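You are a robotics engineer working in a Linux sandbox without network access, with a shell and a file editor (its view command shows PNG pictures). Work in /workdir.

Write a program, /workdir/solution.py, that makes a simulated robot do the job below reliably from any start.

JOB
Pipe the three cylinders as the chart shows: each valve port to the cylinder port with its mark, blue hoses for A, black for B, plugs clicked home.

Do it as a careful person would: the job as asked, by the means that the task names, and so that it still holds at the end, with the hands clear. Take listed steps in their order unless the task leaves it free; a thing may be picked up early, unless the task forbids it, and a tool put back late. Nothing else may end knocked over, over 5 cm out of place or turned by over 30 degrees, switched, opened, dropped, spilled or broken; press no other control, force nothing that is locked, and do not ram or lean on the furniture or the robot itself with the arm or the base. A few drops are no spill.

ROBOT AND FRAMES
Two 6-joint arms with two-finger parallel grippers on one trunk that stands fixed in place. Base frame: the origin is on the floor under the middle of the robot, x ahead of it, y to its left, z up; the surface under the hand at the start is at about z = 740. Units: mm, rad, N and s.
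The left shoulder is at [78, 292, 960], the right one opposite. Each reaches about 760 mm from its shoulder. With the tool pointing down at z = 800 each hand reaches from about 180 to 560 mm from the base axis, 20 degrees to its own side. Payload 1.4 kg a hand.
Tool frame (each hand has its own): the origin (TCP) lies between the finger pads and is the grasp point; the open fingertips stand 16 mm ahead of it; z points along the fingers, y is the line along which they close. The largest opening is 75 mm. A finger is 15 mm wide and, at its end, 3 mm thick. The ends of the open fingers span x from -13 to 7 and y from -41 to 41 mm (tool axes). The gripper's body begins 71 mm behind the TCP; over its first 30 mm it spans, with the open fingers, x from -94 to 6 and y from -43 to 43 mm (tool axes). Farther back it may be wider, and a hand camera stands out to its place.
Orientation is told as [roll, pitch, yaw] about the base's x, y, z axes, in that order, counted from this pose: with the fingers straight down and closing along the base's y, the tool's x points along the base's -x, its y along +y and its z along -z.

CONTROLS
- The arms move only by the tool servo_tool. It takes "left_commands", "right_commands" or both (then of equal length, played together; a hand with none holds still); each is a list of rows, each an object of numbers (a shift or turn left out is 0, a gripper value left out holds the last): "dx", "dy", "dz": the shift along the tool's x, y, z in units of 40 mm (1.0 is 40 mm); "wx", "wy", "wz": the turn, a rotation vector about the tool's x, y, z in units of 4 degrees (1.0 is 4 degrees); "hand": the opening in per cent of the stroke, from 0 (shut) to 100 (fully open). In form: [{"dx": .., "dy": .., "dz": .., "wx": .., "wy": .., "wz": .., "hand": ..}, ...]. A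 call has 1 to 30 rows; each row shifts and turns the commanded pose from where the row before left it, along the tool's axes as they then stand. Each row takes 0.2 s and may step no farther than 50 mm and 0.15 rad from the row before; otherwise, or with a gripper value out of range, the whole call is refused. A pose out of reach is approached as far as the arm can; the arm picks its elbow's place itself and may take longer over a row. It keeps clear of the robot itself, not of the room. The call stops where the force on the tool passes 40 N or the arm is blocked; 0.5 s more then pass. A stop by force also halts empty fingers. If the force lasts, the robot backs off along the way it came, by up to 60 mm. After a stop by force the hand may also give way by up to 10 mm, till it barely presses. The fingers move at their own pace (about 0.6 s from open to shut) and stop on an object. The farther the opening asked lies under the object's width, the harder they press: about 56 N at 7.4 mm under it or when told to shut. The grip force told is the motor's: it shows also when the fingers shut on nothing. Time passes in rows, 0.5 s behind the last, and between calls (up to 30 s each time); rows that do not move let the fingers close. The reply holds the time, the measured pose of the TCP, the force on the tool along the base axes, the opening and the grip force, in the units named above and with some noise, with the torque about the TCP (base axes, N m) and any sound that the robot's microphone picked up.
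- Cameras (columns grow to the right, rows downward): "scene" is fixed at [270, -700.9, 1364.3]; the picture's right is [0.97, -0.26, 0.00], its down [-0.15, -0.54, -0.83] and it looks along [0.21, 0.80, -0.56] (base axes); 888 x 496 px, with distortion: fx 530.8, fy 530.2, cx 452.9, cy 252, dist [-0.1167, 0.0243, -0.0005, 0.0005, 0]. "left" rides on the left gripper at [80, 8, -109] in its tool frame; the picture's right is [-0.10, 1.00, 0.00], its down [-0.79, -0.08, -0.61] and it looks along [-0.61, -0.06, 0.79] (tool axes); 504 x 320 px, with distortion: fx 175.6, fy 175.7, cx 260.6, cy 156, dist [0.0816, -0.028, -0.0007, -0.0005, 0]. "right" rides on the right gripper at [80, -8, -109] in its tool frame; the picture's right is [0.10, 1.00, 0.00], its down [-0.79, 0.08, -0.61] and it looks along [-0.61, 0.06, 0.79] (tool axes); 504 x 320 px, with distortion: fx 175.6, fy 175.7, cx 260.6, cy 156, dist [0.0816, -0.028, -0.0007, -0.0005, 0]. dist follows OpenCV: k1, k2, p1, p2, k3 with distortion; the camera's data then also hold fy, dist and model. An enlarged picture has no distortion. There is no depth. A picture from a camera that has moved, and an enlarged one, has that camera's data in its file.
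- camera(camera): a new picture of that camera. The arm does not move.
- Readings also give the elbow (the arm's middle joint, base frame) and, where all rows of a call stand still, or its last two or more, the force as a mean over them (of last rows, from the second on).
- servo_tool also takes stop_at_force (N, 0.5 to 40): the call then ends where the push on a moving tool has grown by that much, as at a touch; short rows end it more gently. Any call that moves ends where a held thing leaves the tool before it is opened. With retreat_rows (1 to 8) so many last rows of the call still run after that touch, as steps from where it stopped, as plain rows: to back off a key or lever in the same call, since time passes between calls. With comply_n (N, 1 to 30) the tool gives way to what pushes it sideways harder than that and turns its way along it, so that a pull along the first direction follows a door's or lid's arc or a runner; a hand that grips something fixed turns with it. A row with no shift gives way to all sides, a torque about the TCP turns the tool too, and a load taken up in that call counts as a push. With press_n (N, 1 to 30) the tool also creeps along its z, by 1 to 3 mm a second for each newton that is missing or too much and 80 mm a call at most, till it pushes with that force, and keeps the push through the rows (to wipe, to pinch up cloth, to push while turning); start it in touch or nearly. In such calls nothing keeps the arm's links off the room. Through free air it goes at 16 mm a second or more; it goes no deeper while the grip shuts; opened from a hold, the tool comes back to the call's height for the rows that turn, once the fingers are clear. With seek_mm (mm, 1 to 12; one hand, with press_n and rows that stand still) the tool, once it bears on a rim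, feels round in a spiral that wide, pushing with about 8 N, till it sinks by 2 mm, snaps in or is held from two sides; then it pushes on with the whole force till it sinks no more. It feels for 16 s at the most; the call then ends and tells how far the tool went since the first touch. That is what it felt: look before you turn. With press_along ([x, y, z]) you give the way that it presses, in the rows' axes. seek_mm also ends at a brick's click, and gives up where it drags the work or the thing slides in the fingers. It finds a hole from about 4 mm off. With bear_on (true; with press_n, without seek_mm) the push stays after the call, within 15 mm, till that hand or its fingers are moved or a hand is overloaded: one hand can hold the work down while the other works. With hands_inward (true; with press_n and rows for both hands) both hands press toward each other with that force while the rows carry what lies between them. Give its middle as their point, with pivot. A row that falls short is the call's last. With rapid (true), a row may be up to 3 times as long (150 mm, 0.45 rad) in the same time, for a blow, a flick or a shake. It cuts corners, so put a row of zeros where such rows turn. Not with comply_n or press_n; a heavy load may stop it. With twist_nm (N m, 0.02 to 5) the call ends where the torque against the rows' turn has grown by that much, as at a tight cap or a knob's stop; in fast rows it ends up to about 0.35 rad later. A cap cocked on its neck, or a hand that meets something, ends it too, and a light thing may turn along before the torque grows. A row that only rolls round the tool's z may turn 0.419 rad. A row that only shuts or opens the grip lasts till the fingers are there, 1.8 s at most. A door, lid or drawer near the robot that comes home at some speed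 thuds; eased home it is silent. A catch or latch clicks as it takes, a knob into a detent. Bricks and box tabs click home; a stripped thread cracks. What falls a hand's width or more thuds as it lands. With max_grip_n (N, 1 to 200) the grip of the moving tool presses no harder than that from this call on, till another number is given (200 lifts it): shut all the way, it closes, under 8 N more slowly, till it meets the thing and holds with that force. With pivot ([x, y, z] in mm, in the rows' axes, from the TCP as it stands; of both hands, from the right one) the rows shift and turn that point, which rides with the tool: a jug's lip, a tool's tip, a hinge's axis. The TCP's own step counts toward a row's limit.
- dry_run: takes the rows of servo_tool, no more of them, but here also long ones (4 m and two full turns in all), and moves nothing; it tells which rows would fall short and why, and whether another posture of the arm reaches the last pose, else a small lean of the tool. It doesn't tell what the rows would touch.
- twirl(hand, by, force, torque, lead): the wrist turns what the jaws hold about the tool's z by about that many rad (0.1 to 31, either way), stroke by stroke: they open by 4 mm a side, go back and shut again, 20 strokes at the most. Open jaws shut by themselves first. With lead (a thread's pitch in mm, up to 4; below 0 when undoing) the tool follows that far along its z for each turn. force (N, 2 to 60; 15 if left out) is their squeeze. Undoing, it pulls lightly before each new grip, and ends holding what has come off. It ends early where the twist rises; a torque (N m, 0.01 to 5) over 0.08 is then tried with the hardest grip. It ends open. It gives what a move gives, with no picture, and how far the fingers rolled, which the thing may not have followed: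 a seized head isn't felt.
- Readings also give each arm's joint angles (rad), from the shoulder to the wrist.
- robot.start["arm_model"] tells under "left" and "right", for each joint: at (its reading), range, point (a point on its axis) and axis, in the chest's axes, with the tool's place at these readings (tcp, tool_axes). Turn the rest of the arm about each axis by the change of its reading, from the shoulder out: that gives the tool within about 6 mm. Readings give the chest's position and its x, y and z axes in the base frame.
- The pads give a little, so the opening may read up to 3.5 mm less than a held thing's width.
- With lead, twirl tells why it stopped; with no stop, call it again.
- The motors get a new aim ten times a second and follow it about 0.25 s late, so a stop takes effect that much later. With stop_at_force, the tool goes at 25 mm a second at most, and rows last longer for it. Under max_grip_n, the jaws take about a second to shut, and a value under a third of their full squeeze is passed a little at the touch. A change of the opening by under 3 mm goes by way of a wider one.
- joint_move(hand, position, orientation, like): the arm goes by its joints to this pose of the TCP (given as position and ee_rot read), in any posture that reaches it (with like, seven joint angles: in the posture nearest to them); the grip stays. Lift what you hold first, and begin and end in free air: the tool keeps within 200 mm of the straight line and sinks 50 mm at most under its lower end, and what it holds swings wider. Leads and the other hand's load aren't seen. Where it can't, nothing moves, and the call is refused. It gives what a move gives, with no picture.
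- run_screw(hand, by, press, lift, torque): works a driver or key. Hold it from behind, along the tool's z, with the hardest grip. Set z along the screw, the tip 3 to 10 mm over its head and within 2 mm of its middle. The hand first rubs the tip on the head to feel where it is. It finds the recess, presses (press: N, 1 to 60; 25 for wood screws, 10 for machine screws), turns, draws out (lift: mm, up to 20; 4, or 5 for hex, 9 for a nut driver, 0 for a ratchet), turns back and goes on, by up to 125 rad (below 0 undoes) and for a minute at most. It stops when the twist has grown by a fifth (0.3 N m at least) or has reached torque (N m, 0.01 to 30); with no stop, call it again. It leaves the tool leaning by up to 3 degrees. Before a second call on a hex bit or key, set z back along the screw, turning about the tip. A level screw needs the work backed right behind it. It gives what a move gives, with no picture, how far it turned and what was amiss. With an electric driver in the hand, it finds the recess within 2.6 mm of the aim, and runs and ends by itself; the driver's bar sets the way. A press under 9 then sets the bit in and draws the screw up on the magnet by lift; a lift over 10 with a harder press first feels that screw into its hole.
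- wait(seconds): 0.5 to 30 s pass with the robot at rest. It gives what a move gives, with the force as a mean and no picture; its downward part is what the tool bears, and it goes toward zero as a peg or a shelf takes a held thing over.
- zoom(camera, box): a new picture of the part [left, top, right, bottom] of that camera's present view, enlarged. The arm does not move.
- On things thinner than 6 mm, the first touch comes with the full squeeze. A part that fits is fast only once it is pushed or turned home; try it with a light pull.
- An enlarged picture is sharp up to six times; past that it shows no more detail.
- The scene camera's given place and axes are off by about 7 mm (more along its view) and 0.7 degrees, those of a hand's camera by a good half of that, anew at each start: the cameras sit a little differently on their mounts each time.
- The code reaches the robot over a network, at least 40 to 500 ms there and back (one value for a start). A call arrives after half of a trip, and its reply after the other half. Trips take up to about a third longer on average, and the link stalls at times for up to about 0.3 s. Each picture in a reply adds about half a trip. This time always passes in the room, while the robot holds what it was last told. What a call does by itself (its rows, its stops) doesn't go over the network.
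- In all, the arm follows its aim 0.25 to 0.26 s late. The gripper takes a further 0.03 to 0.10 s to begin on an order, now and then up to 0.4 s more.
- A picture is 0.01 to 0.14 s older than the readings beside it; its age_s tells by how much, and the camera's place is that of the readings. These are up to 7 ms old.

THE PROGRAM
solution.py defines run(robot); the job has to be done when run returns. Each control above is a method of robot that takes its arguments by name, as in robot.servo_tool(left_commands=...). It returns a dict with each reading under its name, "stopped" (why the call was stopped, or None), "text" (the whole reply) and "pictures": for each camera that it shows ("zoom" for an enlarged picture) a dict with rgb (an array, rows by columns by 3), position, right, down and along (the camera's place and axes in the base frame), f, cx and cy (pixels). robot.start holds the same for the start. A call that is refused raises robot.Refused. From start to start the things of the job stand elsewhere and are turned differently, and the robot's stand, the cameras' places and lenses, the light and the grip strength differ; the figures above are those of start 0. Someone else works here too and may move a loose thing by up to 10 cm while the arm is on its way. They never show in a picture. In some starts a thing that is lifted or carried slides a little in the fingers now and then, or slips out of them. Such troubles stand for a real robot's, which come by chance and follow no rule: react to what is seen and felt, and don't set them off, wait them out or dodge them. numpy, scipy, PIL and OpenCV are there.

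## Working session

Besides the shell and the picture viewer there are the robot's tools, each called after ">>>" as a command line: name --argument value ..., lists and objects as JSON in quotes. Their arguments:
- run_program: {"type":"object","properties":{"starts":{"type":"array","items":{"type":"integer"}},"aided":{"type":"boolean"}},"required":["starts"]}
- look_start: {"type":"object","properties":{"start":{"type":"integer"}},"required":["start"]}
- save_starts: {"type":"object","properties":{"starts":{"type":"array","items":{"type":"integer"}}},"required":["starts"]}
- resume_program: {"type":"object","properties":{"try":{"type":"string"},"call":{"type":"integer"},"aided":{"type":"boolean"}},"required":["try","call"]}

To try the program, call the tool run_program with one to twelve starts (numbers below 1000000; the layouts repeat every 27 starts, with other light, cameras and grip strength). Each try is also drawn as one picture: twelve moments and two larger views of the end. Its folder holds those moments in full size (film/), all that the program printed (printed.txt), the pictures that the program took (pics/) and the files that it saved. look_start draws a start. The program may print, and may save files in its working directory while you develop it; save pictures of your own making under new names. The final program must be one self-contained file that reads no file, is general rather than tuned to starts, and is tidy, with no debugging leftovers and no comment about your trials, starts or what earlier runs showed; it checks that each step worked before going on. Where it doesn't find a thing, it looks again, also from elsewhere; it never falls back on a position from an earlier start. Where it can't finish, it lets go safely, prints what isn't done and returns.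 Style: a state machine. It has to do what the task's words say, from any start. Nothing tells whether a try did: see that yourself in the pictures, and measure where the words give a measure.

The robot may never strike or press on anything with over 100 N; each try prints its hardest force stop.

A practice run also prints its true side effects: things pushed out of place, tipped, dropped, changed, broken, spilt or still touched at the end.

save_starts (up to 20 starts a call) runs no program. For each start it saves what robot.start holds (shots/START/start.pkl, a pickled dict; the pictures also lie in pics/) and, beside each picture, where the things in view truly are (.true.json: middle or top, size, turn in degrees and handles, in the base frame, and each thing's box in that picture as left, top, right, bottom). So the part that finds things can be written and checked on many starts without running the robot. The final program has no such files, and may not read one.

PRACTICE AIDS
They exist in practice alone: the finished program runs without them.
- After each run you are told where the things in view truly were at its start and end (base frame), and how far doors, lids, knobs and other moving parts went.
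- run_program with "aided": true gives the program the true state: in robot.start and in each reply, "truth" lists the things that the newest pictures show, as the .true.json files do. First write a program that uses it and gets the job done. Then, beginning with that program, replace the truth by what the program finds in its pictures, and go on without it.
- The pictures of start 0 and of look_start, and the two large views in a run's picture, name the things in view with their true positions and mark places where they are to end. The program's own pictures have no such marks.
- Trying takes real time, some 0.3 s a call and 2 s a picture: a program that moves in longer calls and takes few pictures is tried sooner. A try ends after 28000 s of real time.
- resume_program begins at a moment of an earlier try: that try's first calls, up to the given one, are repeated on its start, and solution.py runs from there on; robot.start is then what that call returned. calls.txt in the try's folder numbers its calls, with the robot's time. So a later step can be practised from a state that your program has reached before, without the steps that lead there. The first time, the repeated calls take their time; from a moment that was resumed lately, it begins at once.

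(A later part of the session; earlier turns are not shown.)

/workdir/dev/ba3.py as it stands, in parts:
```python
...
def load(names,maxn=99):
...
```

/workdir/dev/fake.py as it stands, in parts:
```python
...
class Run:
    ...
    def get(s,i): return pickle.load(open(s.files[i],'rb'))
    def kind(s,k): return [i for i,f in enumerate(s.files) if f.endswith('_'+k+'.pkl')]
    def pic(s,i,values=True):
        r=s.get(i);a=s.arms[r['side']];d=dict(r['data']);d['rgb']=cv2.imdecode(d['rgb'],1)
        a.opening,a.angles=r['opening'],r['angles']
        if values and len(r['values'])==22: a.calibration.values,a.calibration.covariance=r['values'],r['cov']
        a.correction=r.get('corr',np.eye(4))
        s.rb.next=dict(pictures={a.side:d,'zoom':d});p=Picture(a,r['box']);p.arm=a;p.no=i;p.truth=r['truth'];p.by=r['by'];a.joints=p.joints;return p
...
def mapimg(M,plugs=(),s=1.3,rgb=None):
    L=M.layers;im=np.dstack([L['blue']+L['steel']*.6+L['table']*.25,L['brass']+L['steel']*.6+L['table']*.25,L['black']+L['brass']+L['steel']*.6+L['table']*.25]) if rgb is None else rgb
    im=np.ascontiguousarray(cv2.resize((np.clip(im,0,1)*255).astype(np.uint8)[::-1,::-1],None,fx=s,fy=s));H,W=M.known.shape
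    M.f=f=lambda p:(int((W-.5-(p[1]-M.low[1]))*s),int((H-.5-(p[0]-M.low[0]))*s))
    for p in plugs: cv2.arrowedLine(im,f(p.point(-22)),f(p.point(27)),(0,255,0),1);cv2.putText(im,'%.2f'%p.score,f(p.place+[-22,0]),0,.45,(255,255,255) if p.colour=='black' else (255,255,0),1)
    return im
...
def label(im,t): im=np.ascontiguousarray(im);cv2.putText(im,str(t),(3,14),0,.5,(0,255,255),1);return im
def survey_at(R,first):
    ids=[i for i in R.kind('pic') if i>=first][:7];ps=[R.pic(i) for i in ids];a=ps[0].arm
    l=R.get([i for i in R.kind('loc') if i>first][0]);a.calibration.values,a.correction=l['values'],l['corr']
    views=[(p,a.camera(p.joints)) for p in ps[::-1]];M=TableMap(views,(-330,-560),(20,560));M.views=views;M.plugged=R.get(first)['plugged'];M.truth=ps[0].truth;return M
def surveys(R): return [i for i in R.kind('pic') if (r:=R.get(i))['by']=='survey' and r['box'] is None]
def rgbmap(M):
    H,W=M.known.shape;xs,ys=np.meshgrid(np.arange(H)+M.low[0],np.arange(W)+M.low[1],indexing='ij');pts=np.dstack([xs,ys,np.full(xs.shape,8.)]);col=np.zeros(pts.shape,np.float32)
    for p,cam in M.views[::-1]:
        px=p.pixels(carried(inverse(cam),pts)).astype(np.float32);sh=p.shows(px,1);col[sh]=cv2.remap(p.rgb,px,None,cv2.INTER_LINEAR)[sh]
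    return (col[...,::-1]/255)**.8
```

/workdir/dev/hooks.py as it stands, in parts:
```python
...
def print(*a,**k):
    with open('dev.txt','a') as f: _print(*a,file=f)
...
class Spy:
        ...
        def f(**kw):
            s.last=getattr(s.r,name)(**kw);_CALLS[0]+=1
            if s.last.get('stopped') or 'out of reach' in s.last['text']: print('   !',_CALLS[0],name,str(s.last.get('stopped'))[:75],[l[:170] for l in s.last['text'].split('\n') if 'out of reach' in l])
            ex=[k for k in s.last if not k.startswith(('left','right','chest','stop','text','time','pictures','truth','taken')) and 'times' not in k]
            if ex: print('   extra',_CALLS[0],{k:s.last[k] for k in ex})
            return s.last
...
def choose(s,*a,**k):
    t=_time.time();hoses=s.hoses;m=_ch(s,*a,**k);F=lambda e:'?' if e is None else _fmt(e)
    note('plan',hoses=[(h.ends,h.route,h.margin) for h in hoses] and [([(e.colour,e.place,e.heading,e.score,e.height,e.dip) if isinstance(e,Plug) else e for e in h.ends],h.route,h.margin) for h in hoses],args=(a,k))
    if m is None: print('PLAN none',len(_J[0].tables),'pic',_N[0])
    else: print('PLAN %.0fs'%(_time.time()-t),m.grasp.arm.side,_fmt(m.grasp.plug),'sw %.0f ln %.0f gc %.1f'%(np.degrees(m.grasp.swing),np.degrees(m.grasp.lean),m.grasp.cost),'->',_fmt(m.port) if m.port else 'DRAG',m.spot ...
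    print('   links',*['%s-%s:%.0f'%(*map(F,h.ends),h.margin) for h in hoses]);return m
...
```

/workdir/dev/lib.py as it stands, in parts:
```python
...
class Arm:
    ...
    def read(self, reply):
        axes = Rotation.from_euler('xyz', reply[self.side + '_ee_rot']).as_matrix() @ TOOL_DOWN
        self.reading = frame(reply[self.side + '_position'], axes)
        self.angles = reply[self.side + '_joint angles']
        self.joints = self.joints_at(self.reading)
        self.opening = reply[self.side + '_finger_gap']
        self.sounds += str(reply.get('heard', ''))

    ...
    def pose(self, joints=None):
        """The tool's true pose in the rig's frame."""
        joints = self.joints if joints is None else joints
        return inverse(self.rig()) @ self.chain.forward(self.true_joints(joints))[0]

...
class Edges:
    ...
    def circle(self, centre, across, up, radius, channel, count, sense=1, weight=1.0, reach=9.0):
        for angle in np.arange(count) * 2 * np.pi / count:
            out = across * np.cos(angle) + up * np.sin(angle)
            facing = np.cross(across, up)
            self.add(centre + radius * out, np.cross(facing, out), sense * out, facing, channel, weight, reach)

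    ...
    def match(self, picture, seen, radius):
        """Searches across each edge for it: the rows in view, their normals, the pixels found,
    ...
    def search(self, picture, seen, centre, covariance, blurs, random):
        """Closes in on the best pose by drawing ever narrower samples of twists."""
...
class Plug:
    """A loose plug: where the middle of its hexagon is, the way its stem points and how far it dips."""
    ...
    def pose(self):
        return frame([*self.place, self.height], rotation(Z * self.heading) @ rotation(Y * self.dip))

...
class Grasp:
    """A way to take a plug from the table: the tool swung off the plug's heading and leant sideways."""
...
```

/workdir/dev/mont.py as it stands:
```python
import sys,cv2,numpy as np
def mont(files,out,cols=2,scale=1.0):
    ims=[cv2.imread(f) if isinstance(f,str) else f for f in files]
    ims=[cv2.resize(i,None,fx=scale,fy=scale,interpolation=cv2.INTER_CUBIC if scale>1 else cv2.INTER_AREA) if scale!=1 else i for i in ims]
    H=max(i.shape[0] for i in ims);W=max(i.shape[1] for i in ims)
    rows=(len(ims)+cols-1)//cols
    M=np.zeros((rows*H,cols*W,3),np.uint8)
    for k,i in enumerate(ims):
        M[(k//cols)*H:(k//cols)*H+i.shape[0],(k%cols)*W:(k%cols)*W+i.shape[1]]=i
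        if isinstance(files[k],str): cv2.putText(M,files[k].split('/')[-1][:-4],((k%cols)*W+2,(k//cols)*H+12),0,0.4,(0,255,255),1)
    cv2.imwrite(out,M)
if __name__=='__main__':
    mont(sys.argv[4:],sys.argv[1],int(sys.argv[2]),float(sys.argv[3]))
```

View /workdir/v/a.png

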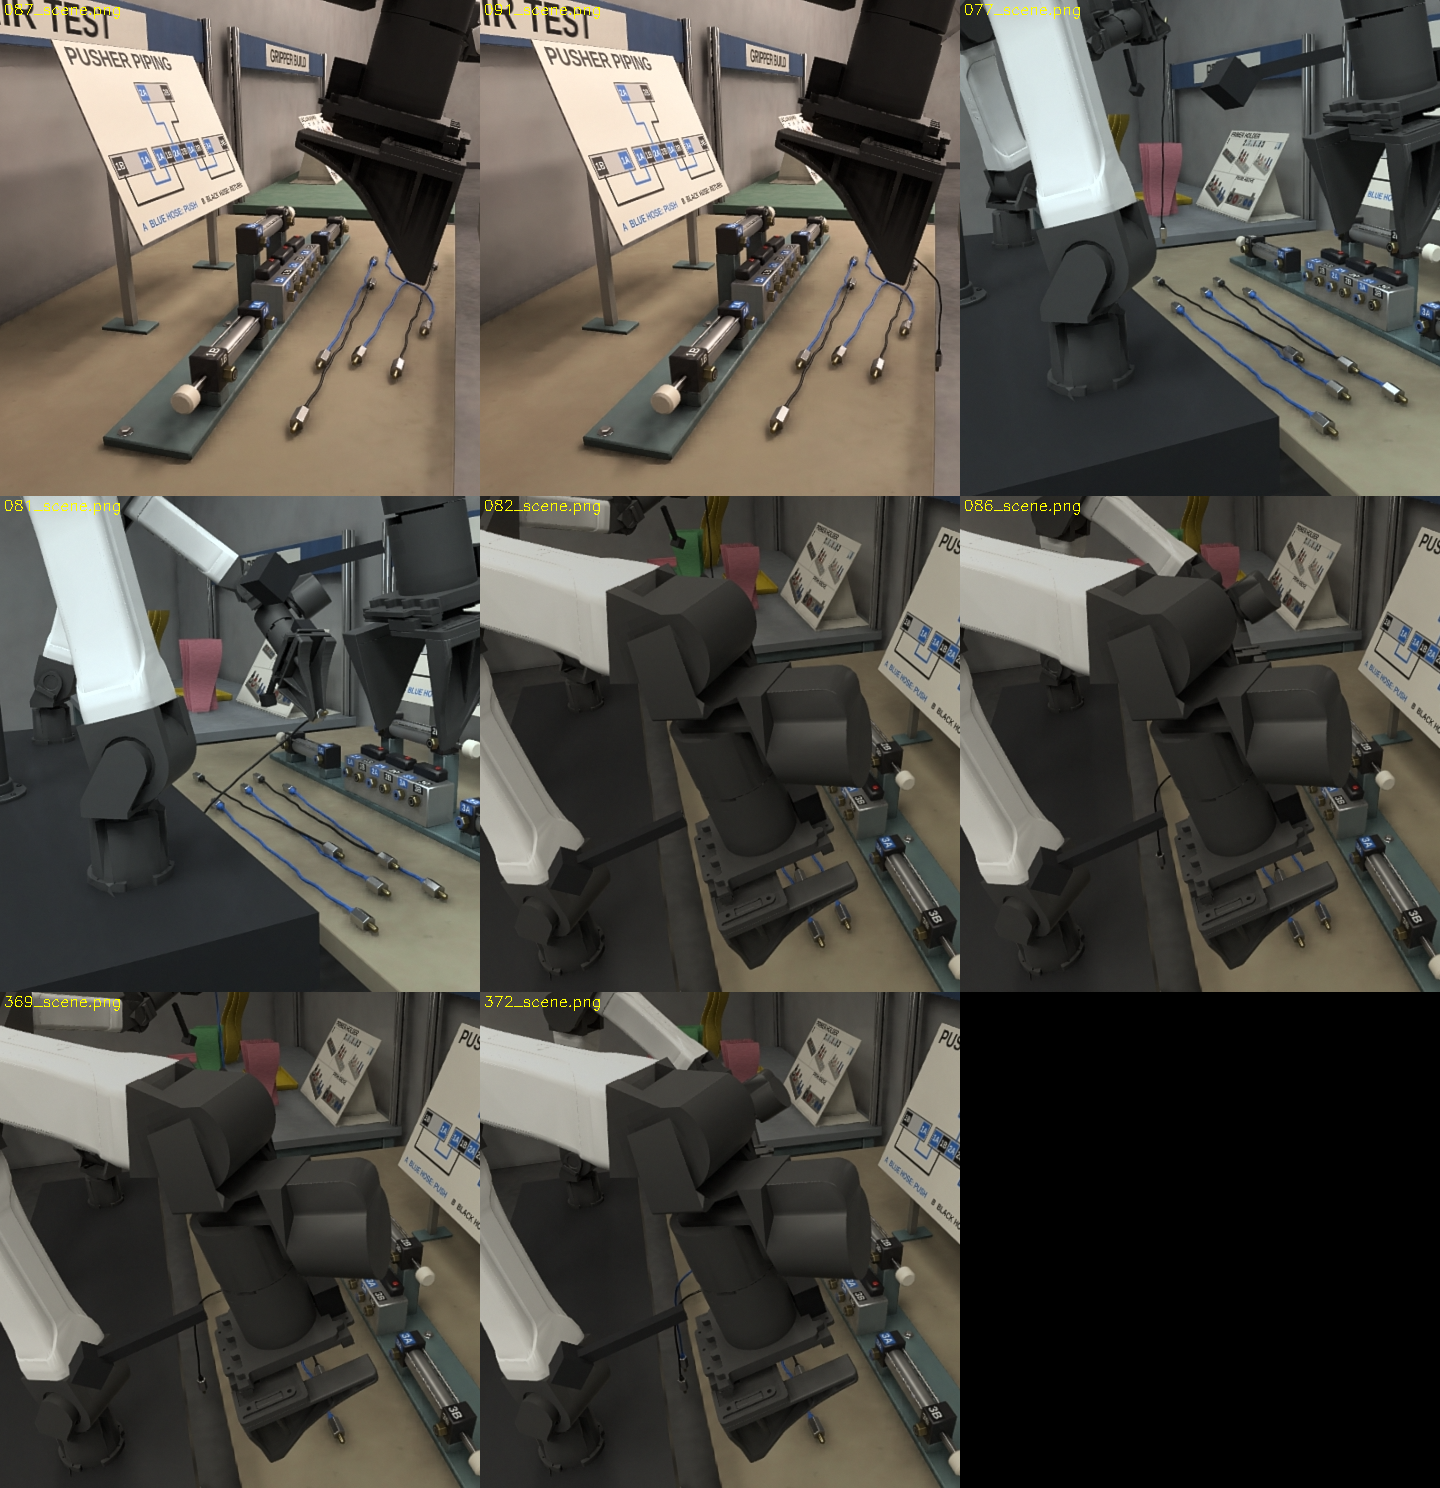

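```bash
cd /workdir/dev; cat > t47.py <<'E'
from fake import *
n=sys.argv[1];c0,c1=map(int,sys.argv[2:4]);R=Run(n);mv=pickle.load(open(R.dir+'/moves.pkl','rb'))
last=[i for i in R.kind('pic') if R.get(i)['call']<=c0][-1];p=R.pic(last);a=p.arm
held=Grasp(a,Plug('blue',np.zeros(2),0)).held()
for m in mv:
    if c0<m['call']<=c1:
        print(m['call'],len(m['aims']),end=': ')
        for q in m['aims'][::3]:
            P=a.pose(q)@held;print('(%.0f %.0f %.0f|%.0f %.0f)'%(*P[:3,3],np.degrees(np.arctan2(P[1,0],P[0,0])),np.degrees(np.arcsin(P[2,0]))),end='')
        print()
E
grep -A14 -m1 '^pick' ../runs/026_start11/dev.txt | cut -c1-120; python3 t47.py 026_start11 55 72
```

```text
pick call 49 pic 48
   fit pick 48 0.58 [ 3.9 -2.6 -4.6 12.2 -1.5  0.2] bla(-54,247,92|0.82)
   steer 1 [0.4 0.7 1.1]
   gap 15.8
   hoist 65 [-100.2  532.3  510.8] [ 4.4  0.2 -8.7]
   hoist 68 [-107.6   14.2  167.7] [-2.6  2.1 -2. ]
align call 68 pic 50
   steer 2 [-2.9  0.5  0.5]
   fit align 50 0.67 [-1.4 -0.4 -0.9 -0.8  0.9 -0.2] 
   loc 52 align left (372, 0.87) [-0.7  0.1  0.1  0.2  0.  -0.2]
   tip [-23.2  -0.4  -1.2] True
enter call 76 pic 55
   steer 2 [0.2 0.3 0.5]
   push 5 [10.1 -0.6 -0.9] [-14.4, 5.5, -0.5] 15.8
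   fit enter 55 0.67 [-0.3  0.1  0.1 -0.9 -0.   0.1] 
56 5: (-45 246 97|80 1)(-46 247 112|80 1)
57 5: (-50 252 103|80 2)(-58 299 128|80 8)
58 5: (-63 329 144|79 12)(-71 374 167|79 18)
59 5: (-76 403 183|79 22)(-83 439 216|77 29)
60 4: (-87 450 251|75 35)(-89 464 301|70 44)
61 4: (-91 470 318|68 47)(-96 485 371|64 57)
62 4: (-98 490 389|62 61)(-103 505 458|60 72)
63 4: (-106 510 476|58 76)(-100 528 509|48 83)
64 4: (-101 531 518|44 84)(-102 533 526|38 86)
67 50: (-105 526 519|32 85)(-110 493 490|34 87)(-110 451 477|24 86)(-113 411 471|10 86)(-112 364 457|16 87)(-109 327 436|6 86)(-103 286 411|-2 84)(-109 252 419|-40 81)(-98 225 382|-52 69)(-99 194 362|-63 59)(-101 165 342|-73 51)(-102 137 322|-83 43)(-108 111 296|-85 37)(-105 81 243|-83 33)(-106 51 206|-82 29)(-107 22 170|-82 25)(-100 9 167|-83 25)
69 5: (-108 13 175|-83 25)(-103 22 157|-62 20)
70 5: (-103 30 124|-49 14)(-94 37 114|-30 9)
71 5: (-92 44 101|-18 5)(-90 55 82|1 0)
72 4: (-86 54 84|-1 1)(-58 53 57|-1 1)
```

```bash
cd /workdir/dev; cat > rv.py <<'E'
from fake import *
import re
# rv.py run:from:count  maps at each PLAN with the logged move
ims=[]
for arg in sys.argv[1:]:
    n,k,c=arg.split(':');R=Run(n);S=surveys(R);L=[l for l in open(R.dir+'/dev.txt') if re.match(r'PLAN \d',l) and int(l.split()[-1])>=int(k)][:int(c)]
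    for l in L:
        no=int(l.split()[-1]);first=[s for s in S if s<=no][-1];prev=[s for s in S if s<first]
        pl=[i for i in R.kind('plan') if i<no];t=open(R.dir+'/dev.txt').read();before=t[:t.index(l)].split('\n');none=[b for b in before if b.startswith('PLAN')][-1:]
        if none and none[0].startswith('PLAN none'): first=[s for s in S if s<=no][-1-int(none[0].split()[2])]
        M=survey_at(R,first);im=mapimg(M,[],1.0,rgbmap(M));pts=[np.array(m,float) for m in re.findall(r'\((-?\d+),(-?\d+),',l)]
        for ends,route,m in R.get(pl[-1])['hoses']:
            if any(e is not None and isinstance(e[1],str) for e in ends):
                for q in route[::2]: cv2.circle(im,M.f(q),1,(0,255,255),-1)
        cv2.circle(im,M.f(pts[0]),12,(0,0,255),1)
        if len(pts)>1: cv2.arrowedLine(im,M.f(pts[0]),M.f(pts[1]),(0,0,255),1,tipLength=.05)
        im=label(im[:305,20:-20],n+' '+re.sub(r'\|[\d.]+','',l[9:-1]));ims.append(cv2.resize(im,None,fx=.72,fy=.72,interpolation=cv2.INTER_AREA))
mont(ims,'/workdir/v/a.png',2)
E
python3 rv.py 026_start8:150:8 026_start7:450:6; grep -E '^PLAN [0-9]|gap|^drag:' ../runs/026_start8/dev.txt | tail -n +7 | cut -c1-110
```

```text
PLAN 4s right blu(-199,-71,-174|0.00) sw 192 ln 0 gc 1.3 -> DRAG blu(-90,-31,-174|0.00) c 29  pic 172
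   gap 25.9
PLAN 1s right blu(-220,-44,-177|0.00) sw 204 ln 12 gc 6.3 -> DRAG blu(-90,-244,-177|0.00) c 27  pic 226
drag: there is no room to take the hose
PLAN 1s left blu(-73,146,94|0.00) sw 180 ln 0 gc 26.0 -> DRAG blu(-190,-134,94|0.00) c 41  pic 253
   gap 26.4
PLAN 1s right blu(-181,-50,177|0.00) sw 180 ln 0 gc 0.0 -> DRAG blu(-90,-170,177|0.00) c 29  pic 309
   gap 25.9
PLAN 1s right blu(-190,-104,-177|0.00) sw 180 ln 0 gc 0.0 -> DRAG blu(-90,-104,-177|0.00) c 28  pic 367
   gap 26.4
PLAN 2s right blu(-186,-100,178|0.00) sw 192 ln 0 gc 4.3 -> DRAG blu(-90,-140,178|0.00) c 32  pic 425
   gap 26.0
PLAN 2s right blu(-214,-110,-176|0.00) sw 204 ln 0 gc 10.5 -> DRAG blu(-90,130,-176|0.00) c 33  pic 483
drag: there is no room to take the hose
PLAN 2s right blu(-216,-109,-174|0.00) sw 204 ln 12 gc 17.3 -> DRAG blu(-90,131,-174|0.00) c 40  pic 541
   gap 25.9
PLAN 1s right blu(-213,20,166|0.00) sw 156 ln -0 gc 2.5 -> DRAG blu(-90,-220,166|0.00) c 22  pic 599
   gap 26.2
```

View /workdir/v/a.png

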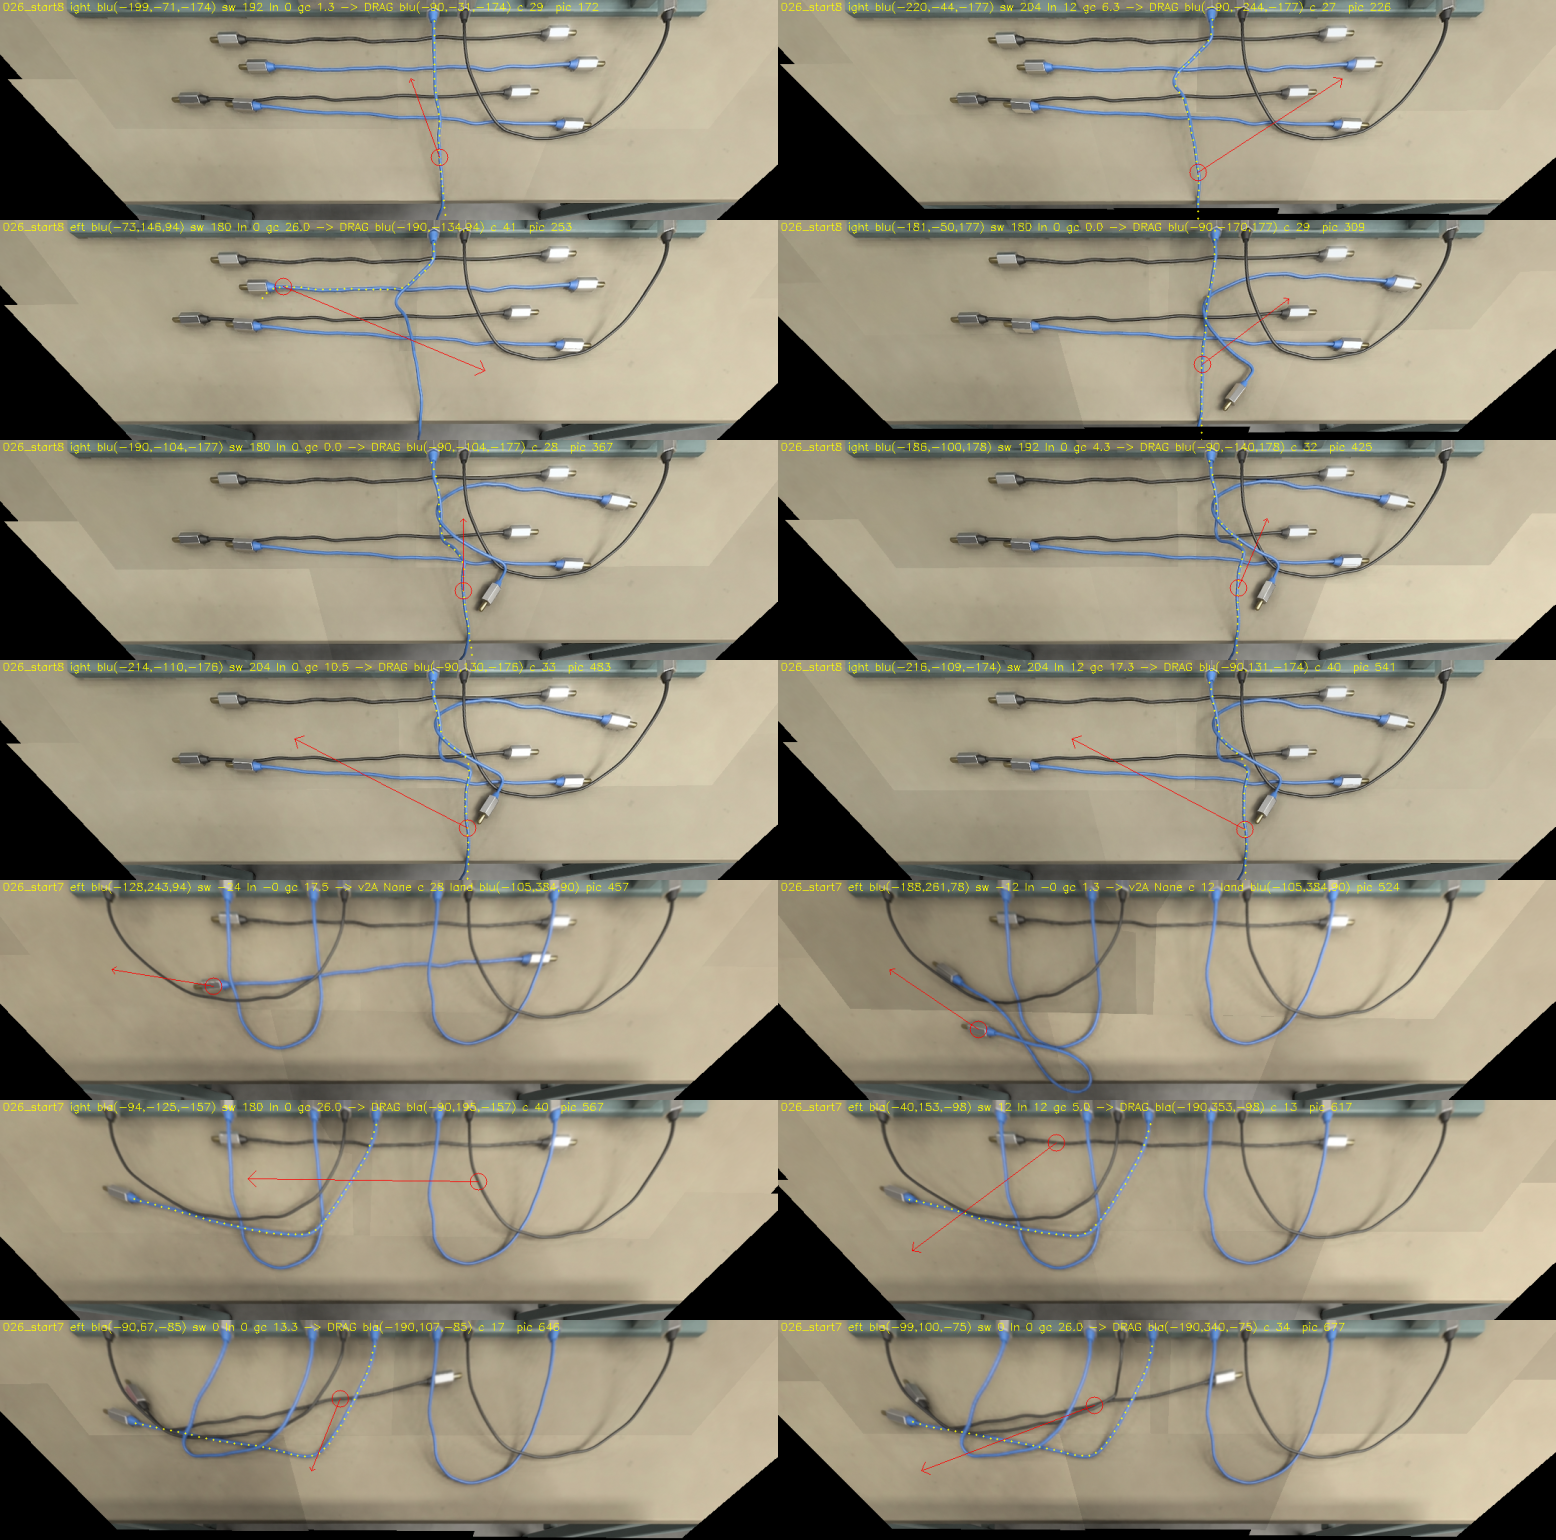

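```bash
cd /workdir/dev; f=../runs/026_start7/dev.txt; grep -B7 -A1 -E '^pick: ' $f | cut -c1-150 | grep -v links; grep -B42 'does not go into' $f | grep -E 'tip|push|steer|fit' | cut -c1-100 | tail -14; grep -A16 'pic 457' $f | cut -c1-110 | grep -v links
```

```text
PLAN 19s right bla(-214,-226,-94|0.88) sw 12 ln 0 gc 1.3 -> v3B None c 5 land bla(-105,-460,-90|0.00) pic 136
   loc 136 plan right (55, 0.73) [ 7.2 -3.5 10.3  0.8  2.1  0.5]
pick call 172 pic 138
   fit pick 138 0.56 [ 3.5  2.3  0.2  4.3 -0.1  3.6] bla(-214,-226,-94|0.88)
   steer 2 [ 0.4 -0.5 -0.6]
   ! 177 servo_tool stopped in row 2 (right hand): the force on the tool passed its limit at 40 []
pick: the fingers shut to 26 mm, not on the plug alone
recover call 177 pic 140
--
   fit count 158 0.19 [-7.8 -9.1 -2.2  7.2 -7.2 -2.1] bla(-33,-223,-43|0.41)
   count 7 unseen 0 3
PLAN 11s left bla(-204,227,88|0.86) sw -24 ln -0 gc 2.5 -> v1B None c 5 land bla(-105,422,90|0.00) pic 161
   loc 161 plan left (70, 0.69) [ 0.6  1.5  5.2 -0.4  0.8  0.3]
pick call 199 pic 163
   fit pick 163 0.54 [  0.2  -0.   -0.4 -10.8  -0.9   0.6] bla(-204,227,88|0.86)
pick: there is no room to take the plug
recover call 200 pic 165
--
PLAN 2s left bla(-85,268,86|0.86) sw -12 ln -0 gc 1.3 -> v1B None c 11 land bla(-105,422,90|0.00) pic 272
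   loc 272 plan left (98, 0.74) [ 1.9  1.6  0.4 -0.2 -0.3  0.4]
pick call 330 pic 274
   fit pick 274 0.58 [ 0.3 -1.7 -4.   1.1 -1.3  0.5] bla(-85,268,86|0.86)
   steer 2 [ 0.4 -0.1  0.1]
   ! 337 servo_tool stopped in row 1 (left hand): the held thing left the tool; the commanded p []
pick: the left arm was held back on its way
recover call 337 pic 276
   fit enter 486 0.72 [ 0.   0.  -0.1  6.   0.1  0.1] 
   tip [ 0.7 -2.1 -1.1] True
   steer 5 [-0.8  0.9 -0.1]
   push 5 [ 2.4 -0.5  1.8] [-14.6, 6.1, 0.6] 14.0
   fit enter 491 0.71 [ 0.   0.1  0.  -5.8 -0.1  0.3] 
   tip [ 0.5 -1.   2.3] True
   steer 2 [-0.8  0.2  0.4]
   push 5 [ 6.9  0.7 -0.1] [-10.5, 3.0, -0.5] 14.0
   fit enter 496 0.71 [ 0.2 -0.1 -0.1 -5.9 -0.  -0.2] 
   tip [ 4.8 -0.1  0. ] True
   push 24 [17.9  3.   1.4] [-33.0, 9.1, 0.6] 14.0
   push 2 [11.1  0.5 -1.1] [-9.8, 4.2, 1.5] 14.0
   push 28 [12.4  0.4  0.1] [-0.8, -1.6, 0.7] 14.0
   push 2 [11.5  0.5 -0.4] [-8.4, 3.7, 0.5] 14.0
PLAN 3s left blu(-128,243,94|0.79) sw -24 ln -0 gc 17.5 -> v2A None c 28 land blu(-105,384,90|0.00) pic 457
   loc 457 plan left (74, 0.7) [ 0.5  0.5  0.7 -0.1 -0.1  0.2]
pick call 601 pic 459
   fit pick 459 0.59 [ 0.7 -0.8 -0.9  0.8 -1.   0.6] blu(-128,243,94|0.79)
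   steer 1 [ 0.3 -1.1  0.1]
   gap 14.1
   hoist 616 [-100.3  494.3  503.6] [  4.3   0.1 -15.7]
   hoist 619 [-105.9  -23.4  168.9] [-0.9  2.5 -0.9]
align call 619 pic 461
   steer 2 [-2.3  0.3  1.3]
   fit align 461 0.72 [-10.1  -0.4  -0.2   5.9  -2.6  -0.1] 
   loc 463 align left (304, 0.81) [-0.3  0.1 -0.3  0.2 -0.  -0.2]
   tip [-30.8  -0.6   2. ] True
enter call 627 pic 466
   steer 2 [-0.5 -0.2  0.4]
   push 5 [ 7.3  0.6 -0.4] [-11.8, 3.6, -0.2] 14.0
```

```bash
cd /workdir/dev; cat ../runs/02[56]*/dev.txt | grep -E '^   loc [0-9]+ (plan|survey|align|enter)' | python3 -c "
import sys,re,numpy as np
D={}
for l in sys.stdin:
    w=l.split();n,s=re.search(r'\((\d+), ([\d.]+)\)',l).groups();t=re.search(r'\[(.*)\]',l)
    D.setdefault(w[2],[]).append((int(n),float(s),*(np.array(t.group(1).split(),float) if t else [np.nan]*6)))
for k,v in D.items():
    v=np.array(v)
    for lo,hi in((0,50),(50,80),(80,120),(120,200),(200,9999)):
        u=v[(v[:,0]>=lo)&(v[:,0]<hi)]
        if len(u):
            d=np.linalg.norm(u[:,2:5],axis=1);a=np.linalg.norm(u[:,5:],axis=1);ok=~np.isnan(d)
            print(k,lo,hi,len(u),'fail',(~ok).sum(),'mm',np.percentile(d[ok],[50,90,100]).round(1) if ok.any() else '','deg',np.percentile(a[ok],[50,90,100]).round(1) if ok.any() else '')
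"
```

```text
survey 120 200 1 fail 0 mm [1. 1. 1.] deg [0.2 0.2 0.2]
survey 200 9999 241 fail 0 mm [0.9 1.7 6.4] deg [0.2 0.3 0.9]
plan 0 50 50 fail 50 mm  deg 
plan 50 80 24 fail 1 mm [ 1.4  5.4 13. ] deg [0.4 1.3 2.3]
plan 80 120 20 fail 0 mm [2.4 6.5 7.6] deg [0.8 1.4 1.7]
plan 120 200 45 fail 0 mm [1.2 1.9 7.2] deg [0.3 0.6 1.1]
plan 200 9999 21 fail 0 mm [1.  1.5 3.6] deg [0.3 0.5 0.7]
align 120 200 7 fail 0 mm [1.7 2.  2.1] deg [0.6 0.8 0.9]
align 200 9999 65 fail 0 mm [0.9 1.5 3.3] deg [0.3 0.5 0.9]
enter 80 120 5 fail 0 mm [2.  2.7 3. ] deg [0.5 0.5 0.5]
enter 120 200 10 fail 0 mm [1.3 1.8 2.1] deg [0.4 0.6 0.6]
enter 200 9999 68 fail 0 mm [1.6 2.3 3. ] deg [0.4 0.5 0.7]
```

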